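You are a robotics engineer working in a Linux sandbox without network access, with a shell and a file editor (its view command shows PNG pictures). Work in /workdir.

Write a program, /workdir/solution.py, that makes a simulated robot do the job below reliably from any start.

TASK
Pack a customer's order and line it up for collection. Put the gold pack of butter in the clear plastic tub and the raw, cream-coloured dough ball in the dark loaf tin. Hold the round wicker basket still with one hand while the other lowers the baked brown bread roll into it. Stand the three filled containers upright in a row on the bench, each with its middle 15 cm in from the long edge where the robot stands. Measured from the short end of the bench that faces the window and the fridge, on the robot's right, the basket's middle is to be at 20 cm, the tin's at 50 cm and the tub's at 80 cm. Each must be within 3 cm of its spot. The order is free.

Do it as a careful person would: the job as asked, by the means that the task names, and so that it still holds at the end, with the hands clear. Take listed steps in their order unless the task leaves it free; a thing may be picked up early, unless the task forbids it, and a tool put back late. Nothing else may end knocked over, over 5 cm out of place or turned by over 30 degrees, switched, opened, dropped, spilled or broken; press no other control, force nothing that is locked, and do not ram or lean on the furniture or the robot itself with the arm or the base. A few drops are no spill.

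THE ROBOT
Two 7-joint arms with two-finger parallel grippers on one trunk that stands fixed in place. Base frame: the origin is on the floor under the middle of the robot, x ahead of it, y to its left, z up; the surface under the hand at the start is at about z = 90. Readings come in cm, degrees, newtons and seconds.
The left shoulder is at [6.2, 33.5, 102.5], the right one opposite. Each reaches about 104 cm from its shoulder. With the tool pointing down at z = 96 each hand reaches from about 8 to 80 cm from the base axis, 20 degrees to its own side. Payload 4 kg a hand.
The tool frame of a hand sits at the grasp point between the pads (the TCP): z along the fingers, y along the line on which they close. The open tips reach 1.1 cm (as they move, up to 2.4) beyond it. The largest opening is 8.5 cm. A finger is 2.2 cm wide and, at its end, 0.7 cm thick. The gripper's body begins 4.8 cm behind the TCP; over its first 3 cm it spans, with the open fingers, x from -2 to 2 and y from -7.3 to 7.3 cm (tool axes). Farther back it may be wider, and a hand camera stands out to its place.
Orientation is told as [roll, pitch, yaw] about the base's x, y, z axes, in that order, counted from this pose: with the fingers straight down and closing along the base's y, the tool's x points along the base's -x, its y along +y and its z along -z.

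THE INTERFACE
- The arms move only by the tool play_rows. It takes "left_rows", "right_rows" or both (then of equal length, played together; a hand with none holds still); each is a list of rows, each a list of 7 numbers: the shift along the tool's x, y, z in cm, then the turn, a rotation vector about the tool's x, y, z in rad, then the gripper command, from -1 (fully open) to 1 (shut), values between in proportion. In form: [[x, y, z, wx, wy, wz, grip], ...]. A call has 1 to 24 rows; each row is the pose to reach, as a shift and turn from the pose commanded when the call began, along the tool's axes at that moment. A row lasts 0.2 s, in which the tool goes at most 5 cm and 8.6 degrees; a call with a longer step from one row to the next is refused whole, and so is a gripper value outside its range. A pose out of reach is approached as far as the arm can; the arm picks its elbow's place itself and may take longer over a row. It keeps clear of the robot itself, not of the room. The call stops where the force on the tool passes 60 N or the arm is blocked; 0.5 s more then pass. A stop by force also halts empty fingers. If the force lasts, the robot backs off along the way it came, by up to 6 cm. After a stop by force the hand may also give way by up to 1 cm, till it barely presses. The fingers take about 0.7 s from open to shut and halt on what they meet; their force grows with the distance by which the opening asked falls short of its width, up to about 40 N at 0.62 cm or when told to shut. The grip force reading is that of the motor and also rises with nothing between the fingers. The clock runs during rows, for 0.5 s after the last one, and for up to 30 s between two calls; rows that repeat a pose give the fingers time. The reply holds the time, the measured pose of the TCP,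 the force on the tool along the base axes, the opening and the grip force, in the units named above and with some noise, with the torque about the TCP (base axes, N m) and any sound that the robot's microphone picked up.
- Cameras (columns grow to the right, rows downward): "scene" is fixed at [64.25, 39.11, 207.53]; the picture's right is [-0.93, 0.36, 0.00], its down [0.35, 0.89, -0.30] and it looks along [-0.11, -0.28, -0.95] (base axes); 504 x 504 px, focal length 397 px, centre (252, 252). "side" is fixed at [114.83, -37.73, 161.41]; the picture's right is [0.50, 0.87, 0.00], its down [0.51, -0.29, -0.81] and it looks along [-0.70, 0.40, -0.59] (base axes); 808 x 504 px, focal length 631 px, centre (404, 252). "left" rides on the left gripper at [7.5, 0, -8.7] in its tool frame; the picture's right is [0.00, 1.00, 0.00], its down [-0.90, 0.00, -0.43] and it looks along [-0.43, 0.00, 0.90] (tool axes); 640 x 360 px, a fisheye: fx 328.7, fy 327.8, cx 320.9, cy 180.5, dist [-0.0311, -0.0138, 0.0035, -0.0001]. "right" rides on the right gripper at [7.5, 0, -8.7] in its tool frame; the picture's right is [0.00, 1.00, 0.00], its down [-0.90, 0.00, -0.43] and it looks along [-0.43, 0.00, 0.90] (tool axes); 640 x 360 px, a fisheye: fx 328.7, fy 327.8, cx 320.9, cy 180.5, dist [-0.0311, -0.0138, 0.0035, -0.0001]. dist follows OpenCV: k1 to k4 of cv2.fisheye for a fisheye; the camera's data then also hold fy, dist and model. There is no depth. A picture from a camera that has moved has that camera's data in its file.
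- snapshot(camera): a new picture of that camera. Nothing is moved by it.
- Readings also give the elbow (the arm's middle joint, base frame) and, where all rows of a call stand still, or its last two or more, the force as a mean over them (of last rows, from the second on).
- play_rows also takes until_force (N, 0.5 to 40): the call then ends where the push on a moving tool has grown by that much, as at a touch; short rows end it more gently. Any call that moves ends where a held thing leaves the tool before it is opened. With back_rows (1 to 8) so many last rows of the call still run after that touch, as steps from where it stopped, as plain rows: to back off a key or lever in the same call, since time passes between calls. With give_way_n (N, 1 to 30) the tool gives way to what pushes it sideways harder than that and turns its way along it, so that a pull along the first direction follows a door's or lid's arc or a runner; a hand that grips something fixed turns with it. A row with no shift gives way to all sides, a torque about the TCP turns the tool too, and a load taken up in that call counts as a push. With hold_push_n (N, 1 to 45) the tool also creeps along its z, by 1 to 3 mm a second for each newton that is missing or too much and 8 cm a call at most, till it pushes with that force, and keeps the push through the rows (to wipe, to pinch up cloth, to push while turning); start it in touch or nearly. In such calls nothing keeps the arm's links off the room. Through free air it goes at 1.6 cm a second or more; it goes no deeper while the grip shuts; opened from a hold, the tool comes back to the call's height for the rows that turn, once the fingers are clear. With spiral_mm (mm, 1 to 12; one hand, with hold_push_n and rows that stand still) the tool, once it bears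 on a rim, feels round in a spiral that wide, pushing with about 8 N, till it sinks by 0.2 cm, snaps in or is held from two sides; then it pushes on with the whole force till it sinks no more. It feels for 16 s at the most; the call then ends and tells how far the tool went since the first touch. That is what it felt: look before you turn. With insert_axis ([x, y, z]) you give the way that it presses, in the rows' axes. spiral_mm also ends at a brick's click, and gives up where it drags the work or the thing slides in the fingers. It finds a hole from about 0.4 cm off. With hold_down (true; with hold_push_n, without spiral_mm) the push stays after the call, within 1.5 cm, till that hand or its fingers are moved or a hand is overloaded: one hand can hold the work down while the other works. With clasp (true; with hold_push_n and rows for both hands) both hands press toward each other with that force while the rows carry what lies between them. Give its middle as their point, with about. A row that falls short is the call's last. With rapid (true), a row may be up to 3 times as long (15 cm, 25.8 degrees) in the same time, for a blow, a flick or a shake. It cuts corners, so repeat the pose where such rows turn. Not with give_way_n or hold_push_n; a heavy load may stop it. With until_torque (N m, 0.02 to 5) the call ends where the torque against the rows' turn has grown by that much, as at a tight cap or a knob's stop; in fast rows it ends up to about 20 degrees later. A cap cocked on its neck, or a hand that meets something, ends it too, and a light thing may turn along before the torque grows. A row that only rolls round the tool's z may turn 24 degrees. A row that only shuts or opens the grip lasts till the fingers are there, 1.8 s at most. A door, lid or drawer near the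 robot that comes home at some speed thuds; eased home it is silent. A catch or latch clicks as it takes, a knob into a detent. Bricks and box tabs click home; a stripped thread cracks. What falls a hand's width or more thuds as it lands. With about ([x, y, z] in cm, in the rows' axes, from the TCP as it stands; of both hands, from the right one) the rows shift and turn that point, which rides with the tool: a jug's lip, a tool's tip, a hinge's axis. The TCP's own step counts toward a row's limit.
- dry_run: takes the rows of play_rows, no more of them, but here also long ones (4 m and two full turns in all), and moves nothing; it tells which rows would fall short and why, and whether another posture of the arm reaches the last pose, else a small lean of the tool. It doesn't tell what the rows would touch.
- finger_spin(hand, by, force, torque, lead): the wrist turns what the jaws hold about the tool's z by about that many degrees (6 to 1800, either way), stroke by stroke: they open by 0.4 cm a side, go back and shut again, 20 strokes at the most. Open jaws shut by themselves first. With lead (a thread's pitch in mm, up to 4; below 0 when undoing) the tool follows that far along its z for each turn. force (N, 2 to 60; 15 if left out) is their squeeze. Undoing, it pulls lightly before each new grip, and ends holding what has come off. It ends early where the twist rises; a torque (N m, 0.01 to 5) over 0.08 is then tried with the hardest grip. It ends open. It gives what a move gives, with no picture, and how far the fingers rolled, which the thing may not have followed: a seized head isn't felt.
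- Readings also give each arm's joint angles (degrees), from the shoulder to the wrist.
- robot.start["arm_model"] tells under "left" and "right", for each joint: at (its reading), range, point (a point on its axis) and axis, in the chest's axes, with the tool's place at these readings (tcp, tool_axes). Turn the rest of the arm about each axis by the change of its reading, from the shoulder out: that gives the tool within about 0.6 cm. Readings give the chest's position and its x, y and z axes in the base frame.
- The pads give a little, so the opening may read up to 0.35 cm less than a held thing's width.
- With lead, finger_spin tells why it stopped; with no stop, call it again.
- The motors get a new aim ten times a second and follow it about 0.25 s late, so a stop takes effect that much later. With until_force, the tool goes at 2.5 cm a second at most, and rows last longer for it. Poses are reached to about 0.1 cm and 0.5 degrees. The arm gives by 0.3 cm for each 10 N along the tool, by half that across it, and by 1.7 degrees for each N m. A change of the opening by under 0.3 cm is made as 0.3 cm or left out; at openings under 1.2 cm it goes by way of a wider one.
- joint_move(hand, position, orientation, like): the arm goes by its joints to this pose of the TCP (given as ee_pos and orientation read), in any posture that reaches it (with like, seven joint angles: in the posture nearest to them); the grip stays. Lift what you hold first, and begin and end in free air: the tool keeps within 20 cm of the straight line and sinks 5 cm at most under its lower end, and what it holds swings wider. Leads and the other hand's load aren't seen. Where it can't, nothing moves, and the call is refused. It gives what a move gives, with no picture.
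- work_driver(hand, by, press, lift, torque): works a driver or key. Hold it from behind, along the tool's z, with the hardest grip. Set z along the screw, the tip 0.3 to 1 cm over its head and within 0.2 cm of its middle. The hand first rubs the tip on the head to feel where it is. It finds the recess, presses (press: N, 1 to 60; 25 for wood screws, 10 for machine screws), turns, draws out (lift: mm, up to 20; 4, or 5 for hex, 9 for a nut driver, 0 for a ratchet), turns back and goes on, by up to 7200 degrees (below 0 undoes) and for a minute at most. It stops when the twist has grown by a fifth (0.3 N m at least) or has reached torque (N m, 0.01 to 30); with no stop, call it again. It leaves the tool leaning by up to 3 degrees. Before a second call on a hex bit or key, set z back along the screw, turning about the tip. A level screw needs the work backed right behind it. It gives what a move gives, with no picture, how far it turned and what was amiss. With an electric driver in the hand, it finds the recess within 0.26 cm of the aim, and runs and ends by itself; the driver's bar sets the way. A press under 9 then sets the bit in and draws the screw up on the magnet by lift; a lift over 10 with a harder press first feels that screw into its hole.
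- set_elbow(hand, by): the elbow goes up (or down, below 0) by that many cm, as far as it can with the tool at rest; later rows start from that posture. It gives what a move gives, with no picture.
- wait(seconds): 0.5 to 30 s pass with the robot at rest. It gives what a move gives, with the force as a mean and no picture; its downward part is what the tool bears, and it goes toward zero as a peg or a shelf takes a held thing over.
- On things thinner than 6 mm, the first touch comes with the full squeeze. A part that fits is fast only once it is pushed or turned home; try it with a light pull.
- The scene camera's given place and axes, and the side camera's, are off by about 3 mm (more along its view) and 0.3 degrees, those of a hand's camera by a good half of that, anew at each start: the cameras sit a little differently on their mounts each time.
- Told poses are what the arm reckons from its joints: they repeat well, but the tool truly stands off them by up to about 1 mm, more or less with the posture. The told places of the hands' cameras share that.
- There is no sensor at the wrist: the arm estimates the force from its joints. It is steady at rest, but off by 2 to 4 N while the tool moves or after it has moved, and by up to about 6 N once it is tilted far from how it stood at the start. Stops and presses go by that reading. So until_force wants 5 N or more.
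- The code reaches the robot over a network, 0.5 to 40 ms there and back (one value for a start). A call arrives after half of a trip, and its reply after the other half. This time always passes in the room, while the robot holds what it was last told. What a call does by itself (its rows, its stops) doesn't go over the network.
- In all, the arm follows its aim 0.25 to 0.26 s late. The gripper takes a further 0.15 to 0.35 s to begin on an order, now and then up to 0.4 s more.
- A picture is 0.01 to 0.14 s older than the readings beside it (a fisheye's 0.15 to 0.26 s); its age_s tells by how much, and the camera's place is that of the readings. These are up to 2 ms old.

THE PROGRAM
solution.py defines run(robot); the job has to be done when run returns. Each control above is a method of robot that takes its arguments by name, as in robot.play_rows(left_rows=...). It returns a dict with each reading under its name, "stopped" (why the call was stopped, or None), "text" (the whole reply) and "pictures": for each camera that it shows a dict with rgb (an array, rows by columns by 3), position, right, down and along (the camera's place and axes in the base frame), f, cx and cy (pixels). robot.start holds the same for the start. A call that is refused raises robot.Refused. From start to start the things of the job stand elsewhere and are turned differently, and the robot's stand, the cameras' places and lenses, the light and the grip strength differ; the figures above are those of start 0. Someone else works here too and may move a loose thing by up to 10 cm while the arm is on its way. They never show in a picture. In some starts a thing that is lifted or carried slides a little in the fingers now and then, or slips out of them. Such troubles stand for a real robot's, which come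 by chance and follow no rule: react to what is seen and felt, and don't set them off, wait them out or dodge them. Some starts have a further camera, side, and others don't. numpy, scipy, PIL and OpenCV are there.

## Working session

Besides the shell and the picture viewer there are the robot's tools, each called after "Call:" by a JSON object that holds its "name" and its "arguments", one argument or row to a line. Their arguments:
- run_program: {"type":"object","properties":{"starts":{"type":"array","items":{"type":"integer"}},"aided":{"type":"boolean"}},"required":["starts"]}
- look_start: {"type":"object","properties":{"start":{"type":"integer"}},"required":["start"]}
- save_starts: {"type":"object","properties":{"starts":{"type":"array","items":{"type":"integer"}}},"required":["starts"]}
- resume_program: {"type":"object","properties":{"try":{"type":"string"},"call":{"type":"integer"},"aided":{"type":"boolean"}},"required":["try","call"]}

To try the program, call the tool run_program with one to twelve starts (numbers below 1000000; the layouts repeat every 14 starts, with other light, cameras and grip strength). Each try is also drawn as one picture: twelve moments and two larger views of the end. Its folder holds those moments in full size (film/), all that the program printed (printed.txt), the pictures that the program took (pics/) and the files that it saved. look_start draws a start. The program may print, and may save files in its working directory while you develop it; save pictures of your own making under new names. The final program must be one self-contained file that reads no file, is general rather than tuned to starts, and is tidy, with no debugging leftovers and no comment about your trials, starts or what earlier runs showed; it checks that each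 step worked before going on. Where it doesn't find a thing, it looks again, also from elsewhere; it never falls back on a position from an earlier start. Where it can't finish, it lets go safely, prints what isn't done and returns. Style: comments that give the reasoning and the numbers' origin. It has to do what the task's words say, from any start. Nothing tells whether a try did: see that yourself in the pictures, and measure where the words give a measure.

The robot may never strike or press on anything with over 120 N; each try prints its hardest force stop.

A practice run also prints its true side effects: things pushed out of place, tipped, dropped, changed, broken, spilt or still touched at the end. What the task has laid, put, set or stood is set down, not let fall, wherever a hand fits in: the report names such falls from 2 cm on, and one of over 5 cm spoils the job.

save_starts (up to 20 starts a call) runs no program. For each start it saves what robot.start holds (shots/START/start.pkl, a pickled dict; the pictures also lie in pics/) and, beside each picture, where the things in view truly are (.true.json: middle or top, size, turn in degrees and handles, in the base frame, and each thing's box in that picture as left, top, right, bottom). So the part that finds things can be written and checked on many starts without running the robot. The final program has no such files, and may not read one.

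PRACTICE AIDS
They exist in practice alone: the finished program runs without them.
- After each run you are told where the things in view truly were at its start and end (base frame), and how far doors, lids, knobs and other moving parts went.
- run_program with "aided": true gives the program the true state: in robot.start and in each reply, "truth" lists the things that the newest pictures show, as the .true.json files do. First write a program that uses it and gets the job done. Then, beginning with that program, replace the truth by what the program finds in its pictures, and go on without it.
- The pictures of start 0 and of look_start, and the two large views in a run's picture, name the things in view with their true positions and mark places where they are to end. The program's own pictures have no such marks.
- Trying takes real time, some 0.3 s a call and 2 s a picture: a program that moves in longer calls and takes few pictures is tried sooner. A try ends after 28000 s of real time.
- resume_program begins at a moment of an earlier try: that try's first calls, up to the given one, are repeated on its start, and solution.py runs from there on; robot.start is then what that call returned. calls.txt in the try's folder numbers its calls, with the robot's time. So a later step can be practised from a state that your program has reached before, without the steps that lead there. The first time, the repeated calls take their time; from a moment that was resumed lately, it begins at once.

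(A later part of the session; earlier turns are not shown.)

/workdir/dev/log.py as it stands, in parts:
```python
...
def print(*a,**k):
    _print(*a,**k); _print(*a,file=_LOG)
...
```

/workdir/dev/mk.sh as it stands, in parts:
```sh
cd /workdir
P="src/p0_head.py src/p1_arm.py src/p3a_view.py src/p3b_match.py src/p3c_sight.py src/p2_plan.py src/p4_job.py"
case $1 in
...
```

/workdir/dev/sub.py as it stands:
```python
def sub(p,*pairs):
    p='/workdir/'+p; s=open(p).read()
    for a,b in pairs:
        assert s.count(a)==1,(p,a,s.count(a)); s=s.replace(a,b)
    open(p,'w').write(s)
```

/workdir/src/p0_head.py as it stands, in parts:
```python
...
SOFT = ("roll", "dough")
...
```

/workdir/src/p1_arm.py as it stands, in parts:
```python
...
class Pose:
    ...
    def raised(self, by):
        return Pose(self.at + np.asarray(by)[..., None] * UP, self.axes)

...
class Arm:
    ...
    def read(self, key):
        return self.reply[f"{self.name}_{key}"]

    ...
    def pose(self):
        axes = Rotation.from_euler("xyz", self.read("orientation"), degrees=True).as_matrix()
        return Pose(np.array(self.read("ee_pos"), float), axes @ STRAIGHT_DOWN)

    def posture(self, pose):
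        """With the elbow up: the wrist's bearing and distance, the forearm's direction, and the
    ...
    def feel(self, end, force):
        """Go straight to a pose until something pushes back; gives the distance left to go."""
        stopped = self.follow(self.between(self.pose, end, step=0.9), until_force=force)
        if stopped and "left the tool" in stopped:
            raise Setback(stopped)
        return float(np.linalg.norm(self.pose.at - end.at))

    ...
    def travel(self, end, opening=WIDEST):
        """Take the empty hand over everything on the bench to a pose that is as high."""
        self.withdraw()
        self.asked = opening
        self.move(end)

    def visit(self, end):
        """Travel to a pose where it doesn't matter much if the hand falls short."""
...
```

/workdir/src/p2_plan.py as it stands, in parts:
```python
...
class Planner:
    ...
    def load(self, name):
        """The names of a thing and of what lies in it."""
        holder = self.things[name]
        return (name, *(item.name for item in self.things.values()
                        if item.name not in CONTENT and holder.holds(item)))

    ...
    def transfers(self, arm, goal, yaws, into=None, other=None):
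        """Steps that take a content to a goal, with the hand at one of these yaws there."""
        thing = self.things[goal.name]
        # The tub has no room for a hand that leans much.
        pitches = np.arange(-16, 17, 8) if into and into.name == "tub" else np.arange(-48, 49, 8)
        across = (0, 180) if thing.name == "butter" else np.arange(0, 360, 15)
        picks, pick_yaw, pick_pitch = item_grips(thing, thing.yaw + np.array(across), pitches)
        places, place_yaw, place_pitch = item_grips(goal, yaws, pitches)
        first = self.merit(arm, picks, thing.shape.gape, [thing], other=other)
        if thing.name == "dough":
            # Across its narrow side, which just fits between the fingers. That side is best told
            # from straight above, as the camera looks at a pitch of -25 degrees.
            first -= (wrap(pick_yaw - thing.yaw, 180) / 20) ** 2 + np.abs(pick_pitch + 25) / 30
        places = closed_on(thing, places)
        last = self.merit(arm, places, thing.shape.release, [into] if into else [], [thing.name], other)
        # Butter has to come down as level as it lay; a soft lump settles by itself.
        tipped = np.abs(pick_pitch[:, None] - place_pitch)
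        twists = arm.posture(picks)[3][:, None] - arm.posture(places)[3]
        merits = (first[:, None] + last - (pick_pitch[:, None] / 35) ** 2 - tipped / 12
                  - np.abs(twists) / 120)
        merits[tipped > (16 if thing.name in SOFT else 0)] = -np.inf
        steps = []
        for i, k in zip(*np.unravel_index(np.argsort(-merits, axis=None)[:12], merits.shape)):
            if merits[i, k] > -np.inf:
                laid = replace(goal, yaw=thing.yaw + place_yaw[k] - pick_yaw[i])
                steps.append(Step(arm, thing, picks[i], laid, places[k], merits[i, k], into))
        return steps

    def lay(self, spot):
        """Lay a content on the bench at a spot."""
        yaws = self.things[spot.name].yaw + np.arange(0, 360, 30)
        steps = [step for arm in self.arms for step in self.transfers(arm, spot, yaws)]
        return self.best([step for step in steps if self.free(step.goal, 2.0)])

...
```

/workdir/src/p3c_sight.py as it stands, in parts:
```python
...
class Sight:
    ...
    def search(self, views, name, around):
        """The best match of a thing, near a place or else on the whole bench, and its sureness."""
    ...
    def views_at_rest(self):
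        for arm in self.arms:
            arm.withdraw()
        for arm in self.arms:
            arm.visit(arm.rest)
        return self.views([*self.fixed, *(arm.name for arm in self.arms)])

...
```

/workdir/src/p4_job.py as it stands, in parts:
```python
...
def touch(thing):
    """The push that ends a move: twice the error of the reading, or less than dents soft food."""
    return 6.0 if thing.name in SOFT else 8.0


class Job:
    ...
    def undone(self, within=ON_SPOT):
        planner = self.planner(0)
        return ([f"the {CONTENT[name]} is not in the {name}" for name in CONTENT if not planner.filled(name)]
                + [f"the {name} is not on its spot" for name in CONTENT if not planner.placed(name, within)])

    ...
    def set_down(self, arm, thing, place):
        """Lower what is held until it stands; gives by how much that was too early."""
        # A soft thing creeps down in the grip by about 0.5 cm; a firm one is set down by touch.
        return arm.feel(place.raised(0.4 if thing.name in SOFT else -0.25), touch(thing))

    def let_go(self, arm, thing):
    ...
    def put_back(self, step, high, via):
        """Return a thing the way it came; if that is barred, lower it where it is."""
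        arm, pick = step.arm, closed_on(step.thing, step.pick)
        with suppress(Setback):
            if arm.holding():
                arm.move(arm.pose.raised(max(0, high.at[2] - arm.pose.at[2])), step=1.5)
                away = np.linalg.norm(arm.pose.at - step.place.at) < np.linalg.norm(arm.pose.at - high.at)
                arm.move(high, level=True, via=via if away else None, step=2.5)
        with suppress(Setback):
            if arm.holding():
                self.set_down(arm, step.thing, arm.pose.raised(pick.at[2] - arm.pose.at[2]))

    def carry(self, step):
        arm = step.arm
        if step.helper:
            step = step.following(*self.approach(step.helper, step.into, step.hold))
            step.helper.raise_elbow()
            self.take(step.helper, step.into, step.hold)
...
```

View /workdir/tmp/a.png

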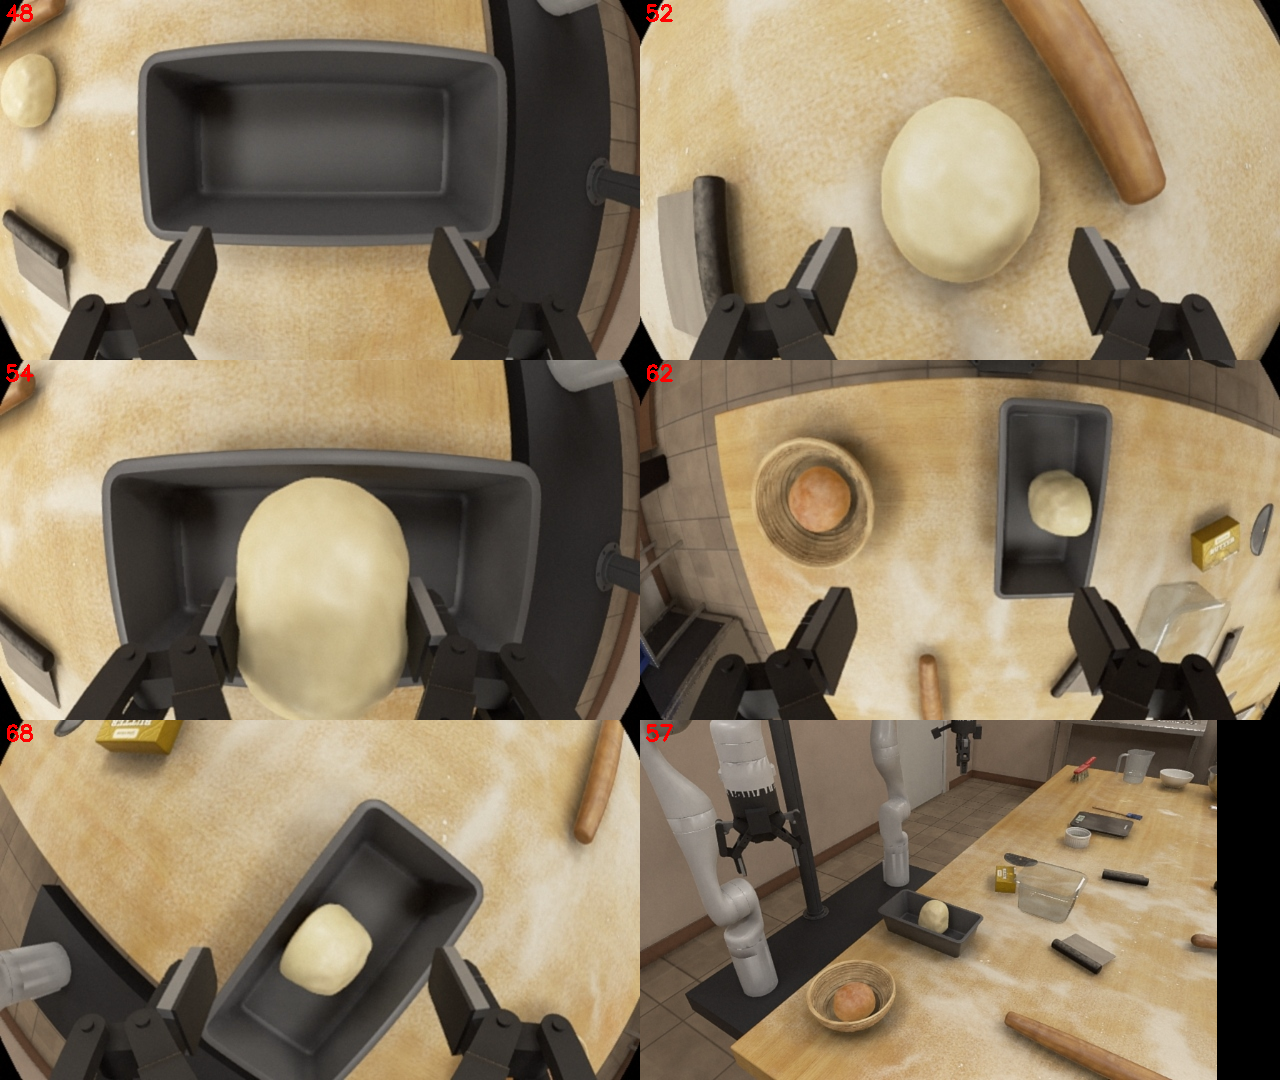

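```bash
cd /workdir; cat > dev/dg.py <<'E'
import glob,re,sys
for r in sorted(sum((glob.glob('/workdir/runs/%s_*'%p) for p in sys.argv[1:]),[])):
    try: L=open(r+'/log.txt').read().split('\n')
    except: continue
    idx=[i for i,l in enumerate(L) if l.startswith('STEP') and 'dough>tin' in l]
    z=[l for l in L if l.strip().startswith('dough ok') and ' err ' in l]
    for i in idx:
        f=[]
        for l in L[i+1:]:
            if l.startswith('STEP'): break
            if 'until_force' in l:
                m=re.search(r'\[([^\]]*)\] F \[([^\]]*)\] o (\S+) (\S+)',l); f.append('z%s F[%s] ff%s %s'%(m[1].split()[2],m[2],m[4],'STOP' if 'stopped' in l else ''))
        print(r[-11:],L[i][17:],'|',f[1:],re.search(r'err.* z\S+',z[-1])[0] if z else '')
E
python3 dev/dg.py 015 016 017
```

```text
015_start14 (74 -9 y-299 l16)>(39 -1 y-270 l16) m3.1 | [] err 0.6 0.1 z92.7
015_start14 (73 -8 y149 l24)>(40 -0 y90 l24) m4.8 | ['z93.83 F[0.1, 1.2, -0.3] ff2.2 '] err 0.6 0.1 z92.7
/015_start3 (78 -13 y-206 l24)>(45 -6 y-91 l24) m3.5 | ['z93.9 F[2.2, 0.1, -0.4] ff1.9 '] err 0.3 0.5 z92.7
/015_start5 (83 -18 y-216 l32)>(50 -10 y-269 l16) m2.3 | [] err -0.3 -0.2 z92.9
/015_start5 (83 -18 y-34 l32)>(50 -10 y-89 l16) m3.3 | ['z94.13 F[-0.5, -0.7, 1.9] ff2.4 STOP'] err -0.3 -0.2 z92.9
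015_start59 (79 -13 y-205 l24)>(46 -6 y-90 l24) m3.5 | ['z93.85 F[-1.2, 1.4, -0.6] ff1.4 '] err 0.3 0.4 z92.7
/015_start6 (78 -13 y-214 l32)>(45 -6 y-270 l16) m2.1 | [] err -0.2 -0.0 z92.9
/015_start6 (78 -13 y-31 l32)>(45 -6 y-89 l16) m4.2 | ['z93.98 F[-0.2, 2.2, 0.1] ff2.6 STOP'] err -0.2 -0.0 z92.9
015_start60 (78 -14 y137 l32)>(45 -5 y90 l24) m4.3 | ['z93.76 F[-1.4, 0.7, 0.0] ff2.6 '] err 0.6 0.2 z92.8
016_start63 (83 -18 y-206 l32)>(50 -10 y-270 l16) m1.3 | [] err -0.3 -0.1 z93.1
016_start63 (83 -18 y-203 l24)>(50 -11 y-90 l24) m3.7 | [] err -0.3 -0.1 z93.1
016_start63 (83 -18 y-206 l40)>(50 -10 y-270 l24) m2.4 | ['z94.26 F[-1.1, 1.4, -0.1] ff2.4 STOP'] err -0.3 -0.1 z93.1
016_start64 (73 -13 y-216 l24)>(41 -6 y-270 l24) m2.9 | ['z93.81 F[0.0, 0.8, 0.0] ff2.1 '] err 0.2 0.1 z92.7
016_start65 (79 -18 y-204 l32)>(45 -12 y-270 l24) m1.8 | [] err 0.5 0.2 z92.7
016_start65 (78 -20 y-207 l24)>(45 -12 y-270 l16) m-9.3 | [] err 0.5 0.2 z92.7
016_start65 (78 -20 y-200 l40)>(45 -12 y-90 l24) m-7.3 | [] err 0.5 0.2 z92.7
016_start65 (77 -19 y-208 l16)>(45 -12 y-90 l16) m-1.1 | [] err 0.5 0.2 z92.7
016_start65 (78 -18 y-28 l24)>(45 -12 y-90 l24) m3.5 | ['z93.78 F[1.2, -1.0, 0.5] ff1.8 '] err 0.5 0.2 z92.7
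016_start66 (73 -13 y-215 l24)>(39 -5 y-270 l24) m5.3 | ['z93.87 F[-0.4, -0.6, 1.2] ff2.4 '] err 0.5 0.3 z92.7
016_start67 (73 -14 y-199 l24)>(40 -6 y-91 l24) m4.1 | ['z93.83 F[-1.8, 1.2, -0.2] ff1.8 '] err 1.0 0.1 z92.7
016_start68 (73 -8 y-115 l24)>(40 -1 y-90 l24) m0.6 | [] err 0.5 -0.5 z92.7
016_start68 (73 -8 y148 l24)>(40 -0 y90 l24) m4.9 | ['z93.85 F[-1.2, 1.6, -1.8] ff1.7 '] err 0.5 -0.5 z92.7
016_start69 (78 -13 y-217 l32)>(45 -6 y-270 l16) m3.8 | ['z94.8 F[0.9, 0.5, 1.4] ff1.3 STOP'] err 0.1 0.4 z93.2
016_start70 (74 -9 y151 l24)>(41 -0 y90 l24) m-0.1 | ['z93.86 F[1.2, -0.1, 1.3] ff2.0 '] err 0.8 -0.6 z92.7
016_start71 (73 -18 y-231 l24)>(40 -11 y-270 l24) m6.5 | ['z93.89 F[-1.6, -1.7, -1.4] ff2.5 '] err -0.1 -0.0 z92.7
016_start72 (84 -13 y-195 l32)>(50 -6 y-90 l24) m2.9 | [] err 0.4 0.3 z92.7
016_start72 (83 -13 y-199 l40)>(50 -6 y-90 l32) m2.0 | ['z93.85 F[0.8, 1.0, -0.4] ff1.9 '] err 0.4 0.3 z92.7
016_start73 (78 -14 y-217 l32)>(44 -6 y-270 l16) m4.7 | ['z93.94 F[-1.3, 0.5, 1.7] ff3.2 '] err -0.0 -0.1 z93.1
016_start74 (78 -14 y-214 l32)>(45 -6 y-270 l16) m-0.9 | [] err 0.3 -0.1 z92.7
016_start74 (79 -13 y-208 l24)>(45 -6 y-90 l24) m3.7 | [] err 0.3 -0.1 z92.7
016_start74 (79 -13 y-203 l32)>(45 -6 y-270 l24) m3.4 | ['z93.92 F[-2.6, 1.0, 2.3] ff1.8 '] err 0.3 -0.1 z92.7
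017_start63 (83 -18 y-198 l32)>(50 -11 y-90 l24) m3.5 | [] err 0.3 0.3 z93.7
017_start63 (83 -18 y-206 l32)>(50 -10 y-270 l16) m3.9 | ['z95.27 F[-0.6, 2.0, 0.9] ff1.7 STOP'] err 0.3 0.3 z93.7
017_start65 (78 -18 y-214 l24)>(45 -12 y-270 l24) m5.0 | ['z94.76 F[3.3, 1.2, 0.3] ff1.6 STOP'] err -0.1 0.1 z92.9
017_start68 (73 -8 y146 l24)>(40 -0 y90 l24) m4.8 | ['z93.8 F[-0.5, 2.1, -1.7] ff2.2 '] err 0.6 -0.7 z92.7
017_start69 (78 -13 y-213 l32)>(45 -6 y-270 l16) m4.3 | ['z97.1 F[-0.8, -0.4, 1.2] ff1.1 STOP'] err 1.2 0.9 z94.6
017_start71 (73 -18 y-223 l24)>(40 -10 y-270 l24) m6.3 | ['z93.88 F[-1.5, -2.1, -3.0] ff2.0 '] err -0.0 -0.1 z92.6
017_start74 (78 -13 y-200 l24)>(45 -6 y-90 l24) m4.7 | ['z93.8 F[-0.4, 0.1, 0.2] ff2.3 '] err 0.2 0.3 z92.7
017_start75 (83 -18 y-203 l24)>(50 -11 y-90 l24) m3.7 | ['z93.8 F[-1.7, 1.0, -1.9] ff1.7 '] err 0.2 0.3 z92.7
017_start76 (79 -13 y-197 l24)>(45 -6 y-90 l24) m4.1 | [] err -0.1 0.1 z92.9
017_start76 (79 -13 y-205 l24)>(45 -6 y-270 l16) m4.5 | ['z93.84 F[0.0, -0.5, 4.1] ff2.4 '] err -0.1 0.1 z92.9
017_start77 (84 -18 y-208 l32)>(50 -11 y-270 l16) m3.7 | ['z93.88 F[-1.7, 2.3, 2.0] ff2.6 '] err 0.3 -0.1 z92.8
017_start78 (73 -13 y-217 l24)>(40 -5 y-270 l24) m5.4 | ['z93.91 F[-0.1, -0.5, 0.5] ff2.4 '] err 0.1 0.0 z92.7
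017_start79 (78 -18 y-219 l24)>(45 -10 y-270 l24) m4.7 | ['z93.77 F[0.5, -0.9, -0.3] ff2.2 '] err 0.2 -0.2 z92.7
017_start80 (74 -13 y-220 l24)>(40 -5 y-270 l24) m5.7 | ['z93.83 F[1.2, -1.9, 1.0] ff1.8 '] err -0.1 -0.1 z92.7
```

```bash
cd /workdir; grep -h "elbow" runs/017_*/log.txt | cut -c1-110; grep -B12 -A6 "doesn't get" runs/017_start63/log.txt | cut -c1-200; grep -B14 -A3 "no room" runs/017_start76/log.txt | cut -c1-170
```

```text
  elbow [11.8, -48.91, 141.01] [15.03, -42.09, 142.59] model [ 16.4 -39.9 142.7] tool moved [0.   0.02 0.04] t
  elbow [24.29, 9.6, 132.31] [24.29, 9.6, 132.31] model [ 23.6   9.  132.3] tool moved [-0.01 -0.02  0.08] tim
  elbow [18.91, -33.5, 142.5] [18.91, -33.5, 142.5] model [ 18.  -36.4 142.7] tool moved [-0.01  0.01  0.  ] t
  elbow [31.32, -29.1, 135.89] [26.1, -35.61, 139.4] model [ 23.4 -40.8 140. ] tool moved [0.03 0.03 0.04] tim
  elbow [21.59, 8.3, 132.7] [21.59, 8.3, 132.7] model [ 19.6   7.2 132.8] tool moved [-0.01  0.   -0.01] time:
  elbow [25.91, 12.1, 133.08] [26.01, 12.11, 133.11] model [ 26.3  12.4 133.1] tool moved [-0.03 -0.06 -0.04] 
  elbow [26.91, 11.8, 132.2] [26.89, 11.7, 132.19] model [ 26.1  10.9 132.1] tool moved [-0.01  0.01 -0.05] ti
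  elbow [28.71, 8.7, 128.21] [28.71, 8.7, 128.21] model [ 27.6   7.7 128.3] tool moved [ 0.    0.   -0.03] tim
  elbow [20.21, -35.19, 142.01] [18.1, -37.88, 142.48] model [ 16.7 -40.1 142.6] tool moved [-0.01 -0.02 -0.05
  elbow [24.91, 16.1, 136.11] [23.31, 15.3, 136.49] model [ 20.2  13.2 136.8] tool moved [-0.01  0.01  0.  ] t
  elbow [23.49, 5.6, 129.31] [23.5, 5.6, 129.2] model [ 21.6   4.6 129.3] tool moved [ 0.   -0.03  0.02] time:
  elbow [23.51, 10.99, 133.71] [23.51, 11.01, 133.8] model [ 21.6   9.7 133.8] tool moved [ 0.    0.   -0.01] 
    roll ok 48.9 -39.7 y10 d0.0 sure 0.57 ['032le', '047ri', '054sc', '055si'] err -0.0 0.2 z93.0 0.2s
    dough ok 83.3 -17.9 y162 d0.0 sure 0.63 ['009ri', '003ri', '004ri', '054sc', '055si'] err 0.1 0.0 z92.1 0.3s
STEP r dough>tin (83 -18 y-198 l32)>(50 -11 y-90 l24) m3.5
  . 223.4 r 12 [49.89, -16.3, 105.9] F [-1.2, 0.3, -1.2] o 8.52 0.1 J [147, -26, 125, 87, -2, 70, 73]   
  look ['058ri', '059sc']
    tin ok 49.8 -10.5 y-0 d0.1 sure 0.56 ['058ri', '052ri', '057ri', '054sc', '055si'] err -0.3 0.1 z93.5 0.4s
  . 229.8 r 22 [74.98, -15.19, 106.16] F [-0.5, 1.3, -0.3] o 8.52 0.0 J [176, -54, 105, 57, 82, 86, -67]   
  look ['060ri', '061sc']
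    dough ok 83.3 -17.9 y154 d0.0 sure 0.68 ['009ri', '060ri', '003ri', '004ri', '054sc'] err 0.1 0.0 z92.1 0.2s
  . 232.0 r 6 [76.38, -15.74, 103.96] F [-0.7, 0.1, -1.4] o 8.52 0.0 J [175, -61, 96, 57, 92, 90, -70]   
  . 232.8 r 5 [76.88, -16.08, 103.28] F [-0.5, 1.1, -1.0] o 8.52 0.0 J [175, -61, 97, 56, 93, 90, -70]   
  . 233.5 r 4 [77.09, -16.18, 102.75] F [-1.2, 0.9, -2.1] o 8.52 0.0 J [175, -63, 95, 56, 95, 90, -71]   
Trying anew: the right hand doesn't get to its pose.
  . 235.2 r 6 [77.08, -16.21, 102.75] F [-1.4, 1.0, -2.2] o 8.52 0.0 J [175, -63, 95, 56, 95, 90, -71]   
  . 236.2 r 2 [76.19, -16.09, 104.4] F [-0.4, 0.1, -0.6] o 8.52 0.2 J [175, -60, 96, 55, 92, 91, -71]   
  . 236.9 r 1 [75.45, -15.93, 105.63] F [-0.5, 1.8, -1.4] o 8.52 0.1 J [176, -60, 96, 55, 92, 92, -71]   
  . 242.4 r 24 [37.76, -33.36, 118.58] F [0.3, -0.2, -0.3] o 8.52 0.0 J [110, -32, 59, 85, 34, 107, 73]   
  . 244.0 r 5 [30.05, -37.0, 121.47] F [0.4, 2.2, -1.3] o 8.52 0.1 J [92, -31, 49, 84, 26, 115, 108]   
  look ['062sc', '063si', '064le', '065ri']
  . 216.4 r 12 [45.24, -11.98, 105.8] F [0.5, -0.6, 0.7] o 8.53 0.1 J [5, 14, -9, 93, -22, 69, 83]   
  look ['056ri', '057sc']
    tin ok 45.3 -6.1 y0 d0.0 sure 0.49 ['056ri', '050ri', '055ri', '052sc', '053si'] err -0.1 0.3 z93.5 0.5s
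  . 222.6 r 21 [72.68, -11.1, 106.19] F [-1.1, -1.6, 2.0] o 8.53 0.1 J [33, 44, 23, 45, -2, 74, -36]   
  look ['058ri', '059sc']
    dough ok 78.6 -12.8 y-12 d0.1 sure 0.68 ['058ri', '009ri', '038ri', '024le', '016le'] err 0.4 0.1 z92.1 0.2s
  . 225.5 r 5 [76.39, -11.76, 97.44] F [1.6, -1.1, 3.3] o 8.53 0.1 J [32, 54, 25, 41, -3, 71, -47]   
  look ['060ri', '061sc']
    tin UNSEEN 45.3 -6.1 y0 d0.0 sure 0.00 ['056ri', '050ri', '055ri', '052sc', '053si'] err -0.1 0.3 z93.5 0.0s
    basket ok 45.5 -36.3 y0 d0.0 sure 0.72 ['040ri', '045ri', '061sc', '053si'] err 0.2 0.2 z93.2 0.1s
    tub ok 66.9 22.1 y0 d0.0 sure 0.53 ['001le', '002le', '061sc', '053si', '020le'] err -0.1 0.1 z95.0 0.5s
    butter ok 43.2 29.2 y136 d0.0 sure 0.55 ['001le', '044le', '002le', '048ri', '003ri'] err 0.1 0.2 z92.0 0.4s
    roll ok 44.5 -36.7 y30 d0.0 sure 0.55 ['055ri', '061sc', '053si'] err -0.3 -0.0 z92.9 0.1s
    dough ok 78.6 -12.9 y-25 d0.1 sure 0.63 ['058ri', '060ri', '009ri', '038ri', '024le'] err 0.4 0.0 z92.1 0.2s
Trying anew: there is no room to take the dough as planned.
  . 229.7 r 6 [76.36, -11.66, 97.4] F [1.7, -1.1, 2.8] o 8.53 0.1 J [32, 54, 25, 41, -3, 71, -47]   
  . 231.2 r 5 [72.98, -9.84, 106.08] F [0.9, -0.2, 1.2] o 8.53 0.0 J [34, 49, 26, 34, -2, 82, -47]   
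  . 236.6 r 24 [37.46, -32.49, 118.79] F [0.7, 0.6, 1.9] o 8.53 0.1 J [11, -3, 8, 83, 2, 96, 113]   
```

```bash
cd /workdir; cat > dev/j1.py <<'E'
import glob,re,sys,numpy as np
for r in sorted(sum((glob.glob('/workdir/runs/%s_*'%p) for p in sys.argv[1:]),[])):
    out=[]
    for side in 'lr':
        J=[eval(re.search(r'J (\[[^\]]*\])',l)[1]) for l in open(r+'/log.txt') if l.startswith('  . ') and l.split()[2]==side]
        R=[eval(re.search(r'J (\[[^\]]*\])',l)[1]) for l in open(r+'/log.txt') if l.startswith('  . ') and l.split()[2]==side and re.search(r'\[(29\.|30\.)[^\]]*, 121\.',l)]
        J=np.array(J); out.append('%s J1 %d..%d J3 %d..%d rest %s'%(side,J[:,0].min(),J[:,0].max(),J[:,2].min(),J[:,2].max(),[j[0] for j in R]))
    print(r[-11:],*out)
E
python3 dev/j1.py 016 017; python3 -c "
import pickle,glob
s=pickle.load(open(sorted(glob.glob('shots/*/start.pkl'))[0],'rb')); print(s['arm_model']['right'])"; grep -n " 24[24]\.[0-9] s\| 21[0-9]\.[0-9] s" runs/017_start63/calls.txt
```

```text
016_start63 l J1 -21..49 J3 -19..18 rest [-2, -4, -15, -1, -5, -10] r J1 34..159 J3 48..157 rest [112, 112, 133, 118, 118, 72, 110, 87, 66]
016_start64 l J1 -25..52 J3 -36..58 rest [-16, -20, -21, 49, 49, 37] r J1 -23..52 J3 -36..26 rest [6, -23, 4, -2, -1, -7]
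016_start65 l J1 -9..64 J3 -14..44 rest [9, 8, 28, 30, 22] r J1 -66..47 J3 -61..26 rest [5, -23, -2, 3, -24, -63, -15, -5, -1, -7]
016_start66 l J1 -12..46 J3 -12..39 rest [1, -1, -2, 23, 18] r J1 -45..52 J3 -22..25 rest [5, -27, -10, 0, -2, -9]
016_start67 l J1 -13..54 J3 -15..29 rest [0, 1, -1, 12, 8] r J1 -46..37 J3 -22..26 rest [9, -24, -10, 0, -12, -16]
016_start68 l J1 -8..158 J3 -9..99 rest [6, 6, 13, 4, 5, 87, 67] r J1 -10..47 J3 3..54 rest [5, 6, 30, 41, 36]
016_start69 l J1 -7..158 J3 -18..99 rest [10, 6, 19, 17, 88, 67] r J1 -2..158 J3 18..148 rest [38, 40, 36, 89, 119, 89, 71]
016_start70 l J1 -20..53 J3 -7..46 rest [13, 10, 22, 46, 39, 6, 4, 2] r J1 -34..28 J3 -18..26 rest [5, -21, 1, -6]
016_start71 l J1 -8..62 J3 -15..40 rest [9, 8, 26, 26, 19] r J1 -28..48 J3 -20..25 rest [5, -25, -3, 3, 3, -4]
016_start72 l J1 -12..47 J3 -6..21 rest [0, -1, -5, 8, 0] r J1 -38..54 J3 -40..46 rest [4, -33, -32, -26, -1, -31, -38]
016_start73 l J1 -10..40 J3 -9..40 rest [2, 2, 8, 6, 24, 19] r J1 -38..43 J3 -37..26 rest [5, -38, -10, -9, -14]
016_start74 l J1 -8..47 J3 0..63 rest [5, 6, 15, 16, 32, 28] r J1 -39..48 J3 -38..34 rest [13, -23, -18, -39, -13, -15, -20]
017_start63 l J1 -21..49 J3 -19..18 rest [-2, -4, -16, -1, -5, -11] r J1 34..176 J3 47..149 rest [111, 87, 88, 115, 114, 112, 92, 86, 65]
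017_start65 l J1 -8..54 J3 -8..40 rest [8, 4, 7, 27, 25, 19] r J1 -54..39 J3 -36..25 rest [4, 5, 5, -36, -30, -21, -21, -24]
017_start68 l J1 -7..159 J3 -7..98 rest [10, 6, 13, 7, 6, 88, 67] r J1 -8..38 J3 -6..42 rest [5, 5, 4, 26, 20, 22]
017_start69 l J1 -20..58 J3 -16..59 rest [10, -6, -11, -12, 49, 37, 36] r J1 -20..67 J3 -27..64 rest [39, 40, 0, 14, 34, -1, -7, -5, -10]
017_start71 l J1 -8..61 J3 -16..40 rest [10, 6, 5, 6, 24, 22, 19] r J1 -28..45 J3 -26..26 rest [5, 4, -26, -6, -5, -7, -12]
017_start74 l J1 -8..47 J3 0..62 rest [5, 5, 14, 16, 32, 27, 28] r J1 -61..32 J3 -56..34 rest [13, 10, -41, -32, -50, -61]
017_start75 l J1 -13..47 J3 -5..31 rest [-1, -2, 16, 13, 10] r J1 -73..29 J3 -68..27 rest [10, 9, -51, -52, -54, -64, -73]
017_start76 l J1 -7..158 J3 -7..99 rest [11, 9, 10, 8, 87, 67, 66] r J1 -61..51 J3 -47..27 rest [11, 7, 7, -61, -18, -7, 9, 13, 8, 10]
017_start77 l J1 -17..51 J3 -15..24 rest [3, 0, -11, 2, 0, -2] r J1 -20..41 J3 -13..38 rest [4, 4, 13, -7, -2, -3, -8, -5]
017_start78 l J1 -28..159 J3 -39..99 rest [-20, -8, 2, 84, 87, 67] r J1 -26..54 J3 -38..26 rest [5, 4, -26, 5, 7, 0, 3, 4]
017_start79 l J1 -13..62 J3 -21..35 rest [-1, -1, 19, 19, 14] r J1 -24..49 J3 -19..26 rest [5, 6, -24, -1, 4, 5, -2]
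017_start80 l J1 -11..53 J3 -10..45 rest [2, 2, 3, 0, 31, 24] r J1 -35..51 J3 -23..27 rest [11, 7, 7, -34, -11, -3, -3, -9, -4, -4]
{'at': [30.83, 2.73, -0.36, 77.15, 0.01, 100.15, 148.79], 'range': [[-175.0, 175.0], [-126.0, 126.0], [-175.0, 175.0], [2.0, 145.0], [-175.0, 175.0], [-117.0, 117.0], [-175.0, 175.0]], 'point': [[6.0, -33.0, -12.84], [6.28, -33.46, 0.0], [7.46, -33.5, 21.01], [7.99, -32.44, 42.03], [25.21, -21.27, 45.69], [34.13, -15.85, 47.55], [34.11, -15.84, 30.81]], 'axis': [[0.0, 0.0, 1.0], [-0.5125, 0.8587, 0.0], [-0.0408, -0.0244, -0.9989], [-0.5178, 0.8555, 0.0003], [-0.8422, -0.5097, -0.1757], [-0.5178, 0.8555, 0.0001], [0.0005, 0.0003, 1.0]], 'slides': [False, False, False, False, False, False, False], 'tcp': [34.1, -15.85, 16.6], 'tool_axes': [[-1.0, 0.0005, 0.0005], [0.0005, 1.0, -0.0003], [-0.0005, -0.0003, -1.0]]}
143:143 210.1 s wait
144:144 210.1 s snapshot
145:145 210.1 s snapshot
146:146 215.9 s play_rows
147:147 216.9 s wait
148:148 216.9 s snapshot
149:149 217.0 s snapshot
150:150 217.0 s snapshot
151:151 217.1 s snapshot
166:166 242.4 s play_rows
167:167 244.0 s play_rows
```

```bash
cd /workdir; cp solution.py tmp/solution_dev_017.py; cat > solution.py <<'E'
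import numpy as np
def run(robot):
    r=robot.start
    for hand in ('right','left'):
        J=r[hand+'_joint angles']; print(J,r[hand+'_ee_pos'],r[hand+'_orientation'],r[hand+'_elbow'],r['time'])
        try:
            r=robot.joint_move(hand=hand,position=r[hand+'_ee_pos'],orientation=r[hand+'_orientation'],like=[0,J[1],0,J[3],0,J[5],J[6]])
            print(r['text'])
        except robot.Refused as e: print('refused',e)
E
```

```text
(no output)
```

Call:
{"name": "resume_program", "arguments": {
  "try": "017_start63",
  "call": 141
}}

```text
start 63: the program ran to its end; ended at 216 s after 2 calls; force stops 0; side effects: none; picture: runs/018_start63/film.png
truly, at the start (base frame, cm): butter pack middle [55.4, 11.1, 92.0], turned 161.0 degrees; dough tub middle [72.0, 17.0, 95.0], turned 180.0 degrees; dough ball middle [83.2, -17.9, 92.1]; loaf tin middle [57.9, -13.4, 93.5], turned 180.0 degrees; proving basket middle [67.4, -44.3, 93.2], turned 22.0 degrees; bread roll middle [41.3, -28.2, 92.3]
truly, at the end (base frame, cm): butter pack middle [55.4, 11.1, 92.0], turned 161.0 degrees; dough tub middle [72.0, 17.0, 95.0], turned 180.0 degrees; dough ball middle [83.2, -17.9, 92.1]; loaf tin middle [50.1, -10.6, 93.5], turned 180.0 degrees; proving basket middle [49.4, -40.6, 93.2], turned 21.0 degrees; bread roll middle [48.9, -39.9, 93.0]; bowl scraper middle [55.0, 39.7, 90.2], turned 180.0 degrees; dough scraper middle [86.4, 3.1, 90.8], turned 161.0 degrees
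[144.9, -23.9, 130.1, 87.2, -3.6, 72.2, -10.8] [49.88, -20.36, 105.83] [-22.0, 0.0, 179.8] [20.5, -41.29, 141.1] 208.3
time: 215.3
left_ee_pos: [29.93, 36.98, 121.43]
left_orientation: [0.0, -0.1, 35.1]
left_wrist_force: [-2.3, -0.7, -0.2]
left_wrist_torque: [0.15, -0.33, -0.01]
left_opening: 8.52
left_finger_force: 0.1
left_joint angles: [-4.2, -8.5, 4.2, 83.3, 0.7, 105.1, 153.4]
left_elbow: [-0.19, 33.11, 144.09]
right_ee_pos: [49.87, -20.33, 105.84]
right_orientation: [-21.9, 0.2, 179.8]
right_wrist_force: [0.9, 1.6, -1.4]
right_wrist_torque: [-0.09, 0.19, 0.05]
right_opening: 3.31
right_finger_force: 0.1
right_joint angles: [2.8, 18.4, 2.1, 86.1, -23.2, 76.1, 4.8]
right_elbow: [19.31, -32.91, 142.41]
chest position: [-0.0, 0.01, 102.47]
chest axes: [[1.0, 0.0, 0.0], [0.0, 1.0, 0.0], [0.0, 0.0, 1.0]]
[-4.2, -8.5, 4.2, 83.3, 0.7, 105.1, 153.4] [29.93, 36.98, 121.43] [0.0, -0.1, 35.1] [-0.19, 33.11, 144.09] 215.3
time: 216.1
left_ee_pos: [29.93, 36.98, 121.43]
left_orientation: [0.0, -0.1, 35.1]
left_wrist_force: [-2.3, -0.6, -0.2]
left_wrist_torque: [0.13, -0.33, -0.01]
left_opening: 8.52
left_finger_force: 0.1
left_joint angles: [-4.2, -8.5, 4.2, 83.3, 0.7, 105.1, 153.4]
left_elbow: [-0.19, 33.11, 144.09]
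right_ee_pos: [49.86, -20.32, 105.85]
right_orientation: [-21.8, 0.3, 179.8]
right_wrist_force: [0.9, 1.6, -1.5]
right_wrist_torque: [-0.09, 0.19, 0.03]
right_opening: 3.31
right_finger_force: 0.0
right_joint angles: [2.9, 18.3, 2.1, 86.1, -23.2, 76.1, 4.8]
right_elbow: [19.31, -32.91, 142.41]
chest position: [-0.0, 0.01, 102.47]
chest axes: [[1.0, 0.0, 0.0], [0.0, 1.0, 0.0], [0.0, 0.0, 1.0]]
```

```bash
cd /workdir; python3 - <<'E'
exec(open('dev/sub.py').read())
sub('src/p1_arm.py',('''            with suppress(Setback):
                self.travel(end)
''','''            with suppress(Setback):
                self.travel(end)

    def retire(self):
        """Go to rest. With the upper arm upright, the first and the third joint lie on one axis and
        can wind up against each other, which costs reach; high over the bench this is undone."""
        self.visit(self.rest)
        angles = self.read("joint angles")
        if abs(angles[0]) > 60 and np.linalg.norm(self.pose.at - self.rest.at) < 2:
            with suppress(self.robot.Refused):
                self.reply = self.robot.joint_move(
                    hand=self.name, position=self.read("ee_pos"), orientation=self.read("orientation"),
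                    like=[0, angles[1], 0, angles[3], 0, *angles[5:]])
'''))
sub('src/p3c_sight.py',('''        for arm in self.arms:
            arm.visit(arm.rest)
''','''        for arm in self.arms:
            arm.retire()
'''),('''        arm.visit(arm.rest)
        return views''','''        arm.retire()
        return views'''))
sub('src/p2_plan.py',('''        # Butter has to come down as level as it lay; a soft lump settles by itself.
        tipped = np.abs(pick_pitch[:, None] - place_pitch)
        twists = arm.posture(picks)[3][:, None] - arm.posture(places)[3]
        merits = (first[:, None] + last - (pick_pitch[:, None] / 35) ** 2 - tipped / 12
                  - np.abs(twists) / 120)
''','''        # Butter has to come down as level as it lay. A soft lump settles by itself, but the dough
        # is nearly as long as the tin is wide, and may catch on its wall if it is tipped.
        tipped = np.abs(pick_pitch[:, None] - place_pitch)
        twists = arm.posture(picks)[3][:, None] - arm.posture(places)[3]
        merits = (first[:, None] + last - (pick_pitch[:, None] / 35) ** 2 - np.abs(twists) / 120
                  - ((tipped / 8) ** 2 if thing.name == "dough" else tipped / 12))
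'''))
sub('src/p4_job.py',('''        # A soft thing creeps down in the grip by about 0.5 cm; a firm one is set down by touch.
        return arm.feel(place.raised(0.4 if thing.name in SOFT else -0.25), touch(thing))
''','''        if thing.name not in SOFT:
            return arm.feel(place.raised(-0.25), touch(thing))      # a little too deep, to touch
        # A soft thing creeps down in the grip by about 0.5 cm. Its light touch may be no more than
        # a brush against a wall, so it is tried once more.
        early = arm.feel(place.raised(0.4), touch(thing))
        return arm.feel(place.raised(0.4), touch(thing)) if early > 0.7 else early
'''))
E
sh dev/mk.sh dev; awk 'length>105 {print FILENAME":"FNR": "length}' src/*.py
```

```text
1550 solution.py
src/p2_plan.py:251: 108
src/p4_job.py:31: 109
src/p4_job.py:32: 109
src/p4_job.py:115: 106
```

Call:
{"name": "run_program", "arguments": {
  "starts": [69,63,73,77],
  "aided": true
}}

```text
start 69: the program ran to its end; ended at 354 s after 249 calls; force stops 0; side effects: none; picture: runs/019_start69/film.png
truly, at the start (base frame, cm): butter pack middle [51.9, 28.0, 92.0], turned 113.0 degrees; dough tub middle [67.0, 22.0, 95.0], turned 180.0 degrees; bench top top [96.0, 48.0, 90.0], turned 180.0 degrees; dough ball middle [78.2, -12.9, 92.1]; loaf tin middle [57.1, -17.8, 93.5], turned 180.0 degrees; proving basket middle [60.0, -37.7, 93.2], turned 88.0 degrees; bread roll middle [38.4, -37.3, 92.3]
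truly, at the end (base frame, cm): butter pack middle [45.0, 23.8, 92.4], turned 88.0 degrees; dough tub middle [44.9, 23.8, 95.0], turned 180.0 degrees; bench top top [96.0, 48.0, 90.0], turned 180.0 degrees; dough ball middle [44.9, -5.9, 92.7]; loaf tin middle [45.0, -5.9, 93.5], turned -180.0 degrees; proving basket middle [44.7, -35.6, 93.2], turned 92.0 degrees; bread roll middle [44.9, -35.6, 92.9]; bowl scraper middle [50.0, 44.7, 90.2], turned 180.0 degrees

start 63: the program ran to its end; ended at 371 s after 270 calls; force stops 0; side effects: none; picture: runs/019_start63/film.png
truly, at the start (base frame, cm): butter pack middle [55.4, 11.1, 92.0], turned 161.0 degrees; dough tub middle [72.0, 17.0, 95.0], turned 180.0 degrees; dough ball middle [83.2, -17.9, 92.1]; loaf tin middle [57.9, -13.4, 93.5], turned 180.0 degrees; proving basket middle [67.4, -44.3, 93.2], turned 22.0 degrees; bread roll middle [41.3, -28.2, 92.3]
truly, at the end (base frame, cm): butter pack middle [50.2, 19.3, 92.4], turned 90.0 degrees; dough tub middle [50.1, 19.6, 95.0], turned 180.0 degrees; dough ball middle [50.0, -10.1, 92.7]; loaf tin middle [50.3, -10.2, 93.5], turned 180.0 degrees; proving basket middle [49.8, -40.8, 93.2], turned 21.0 degrees; bread roll middle [49.2, -39.6, 93.0]; bowl scraper middle [55.0, 39.7, 90.2], turned 180.0 degrees

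start 73: the program ran to its end; ended at 363 s after 254 calls; force stops 0; side effects: none; picture: runs/019_start73/film.png
truly, at the start (base frame, cm): butter pack middle [42.2, 19.0, 92.0], turned 111.0 degrees; dough tub middle [64.5, 31.5, 95.0], turned -92.0 degrees; bench top top [96.0, 48.0, 90.0], turned 180.0 degrees; dough ball middle [78.2, -12.9, 92.1]; loaf tin middle [52.0, -2.9, 93.5], turned 180.0 degrees; proving basket middle [61.0, -20.4, 93.2], turned -4.0 degrees; bread roll middle [37.7, -34.2, 92.3]
truly, at the end (base frame, cm): butter pack middle [44.7, 23.9, 92.4], turned -179.0 degrees; dough tub middle [44.7, 23.9, 95.0], turned -90.0 degrees; bench top top [96.0, 48.0, 90.0], turned 180.0 degrees; dough ball middle [44.6, -5.9, 92.7]; loaf tin middle [44.8, -5.9, 93.5], turned -180.0 degrees; proving basket middle [44.5, -36.3, 93.2], turned -7.0 degrees; bread roll middle [44.9, -36.4, 92.9]; bowl scraper middle [50.0, 44.7, 90.2], turned 180.0 degrees

start 77: the program ran to its end; ended at 397 s after 294 calls; force stops 0; side effects: none; picture: runs/019_start77/film.png
truly, at the start (base frame, cm): butter pack middle [55.4, 11.1, 92.0], turned 161.0 degrees; dough tub middle [72.0, 17.0, 95.0], turned 180.0 degrees; bench top top [101.0, 43.0, 90.0], turned 180.0 degrees; dough ball middle [83.2, -17.9, 92.1]; loaf tin middle [57.9, -13.4, 93.5], turned 180.0 degrees; proving basket middle [67.4, -44.3, 93.2], turned 22.0 degrees; bread roll middle [41.3, -28.2, 92.3]
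truly, at the end (base frame, cm): butter pack middle [50.5, 18.9, 92.4], turned 90.0 degrees; dough tub middle [50.5, 18.9, 95.0], turned 180.0 degrees; bench top top [101.0, 43.0, 90.0], turned 180.0 degrees; dough ball middle [49.9, -10.7, 92.7]; loaf tin middle [49.9, -10.6, 93.5], turned 180.0 degrees; proving basket middle [49.6, -40.7, 93.2], turned 22.0 degrees; bread roll middle [49.5, -40.4, 92.9]; bowl scraper middle [55.0, 39.7, 90.2], turned 180.0 degrees
Trying anew: the way for the dough has changed.
```

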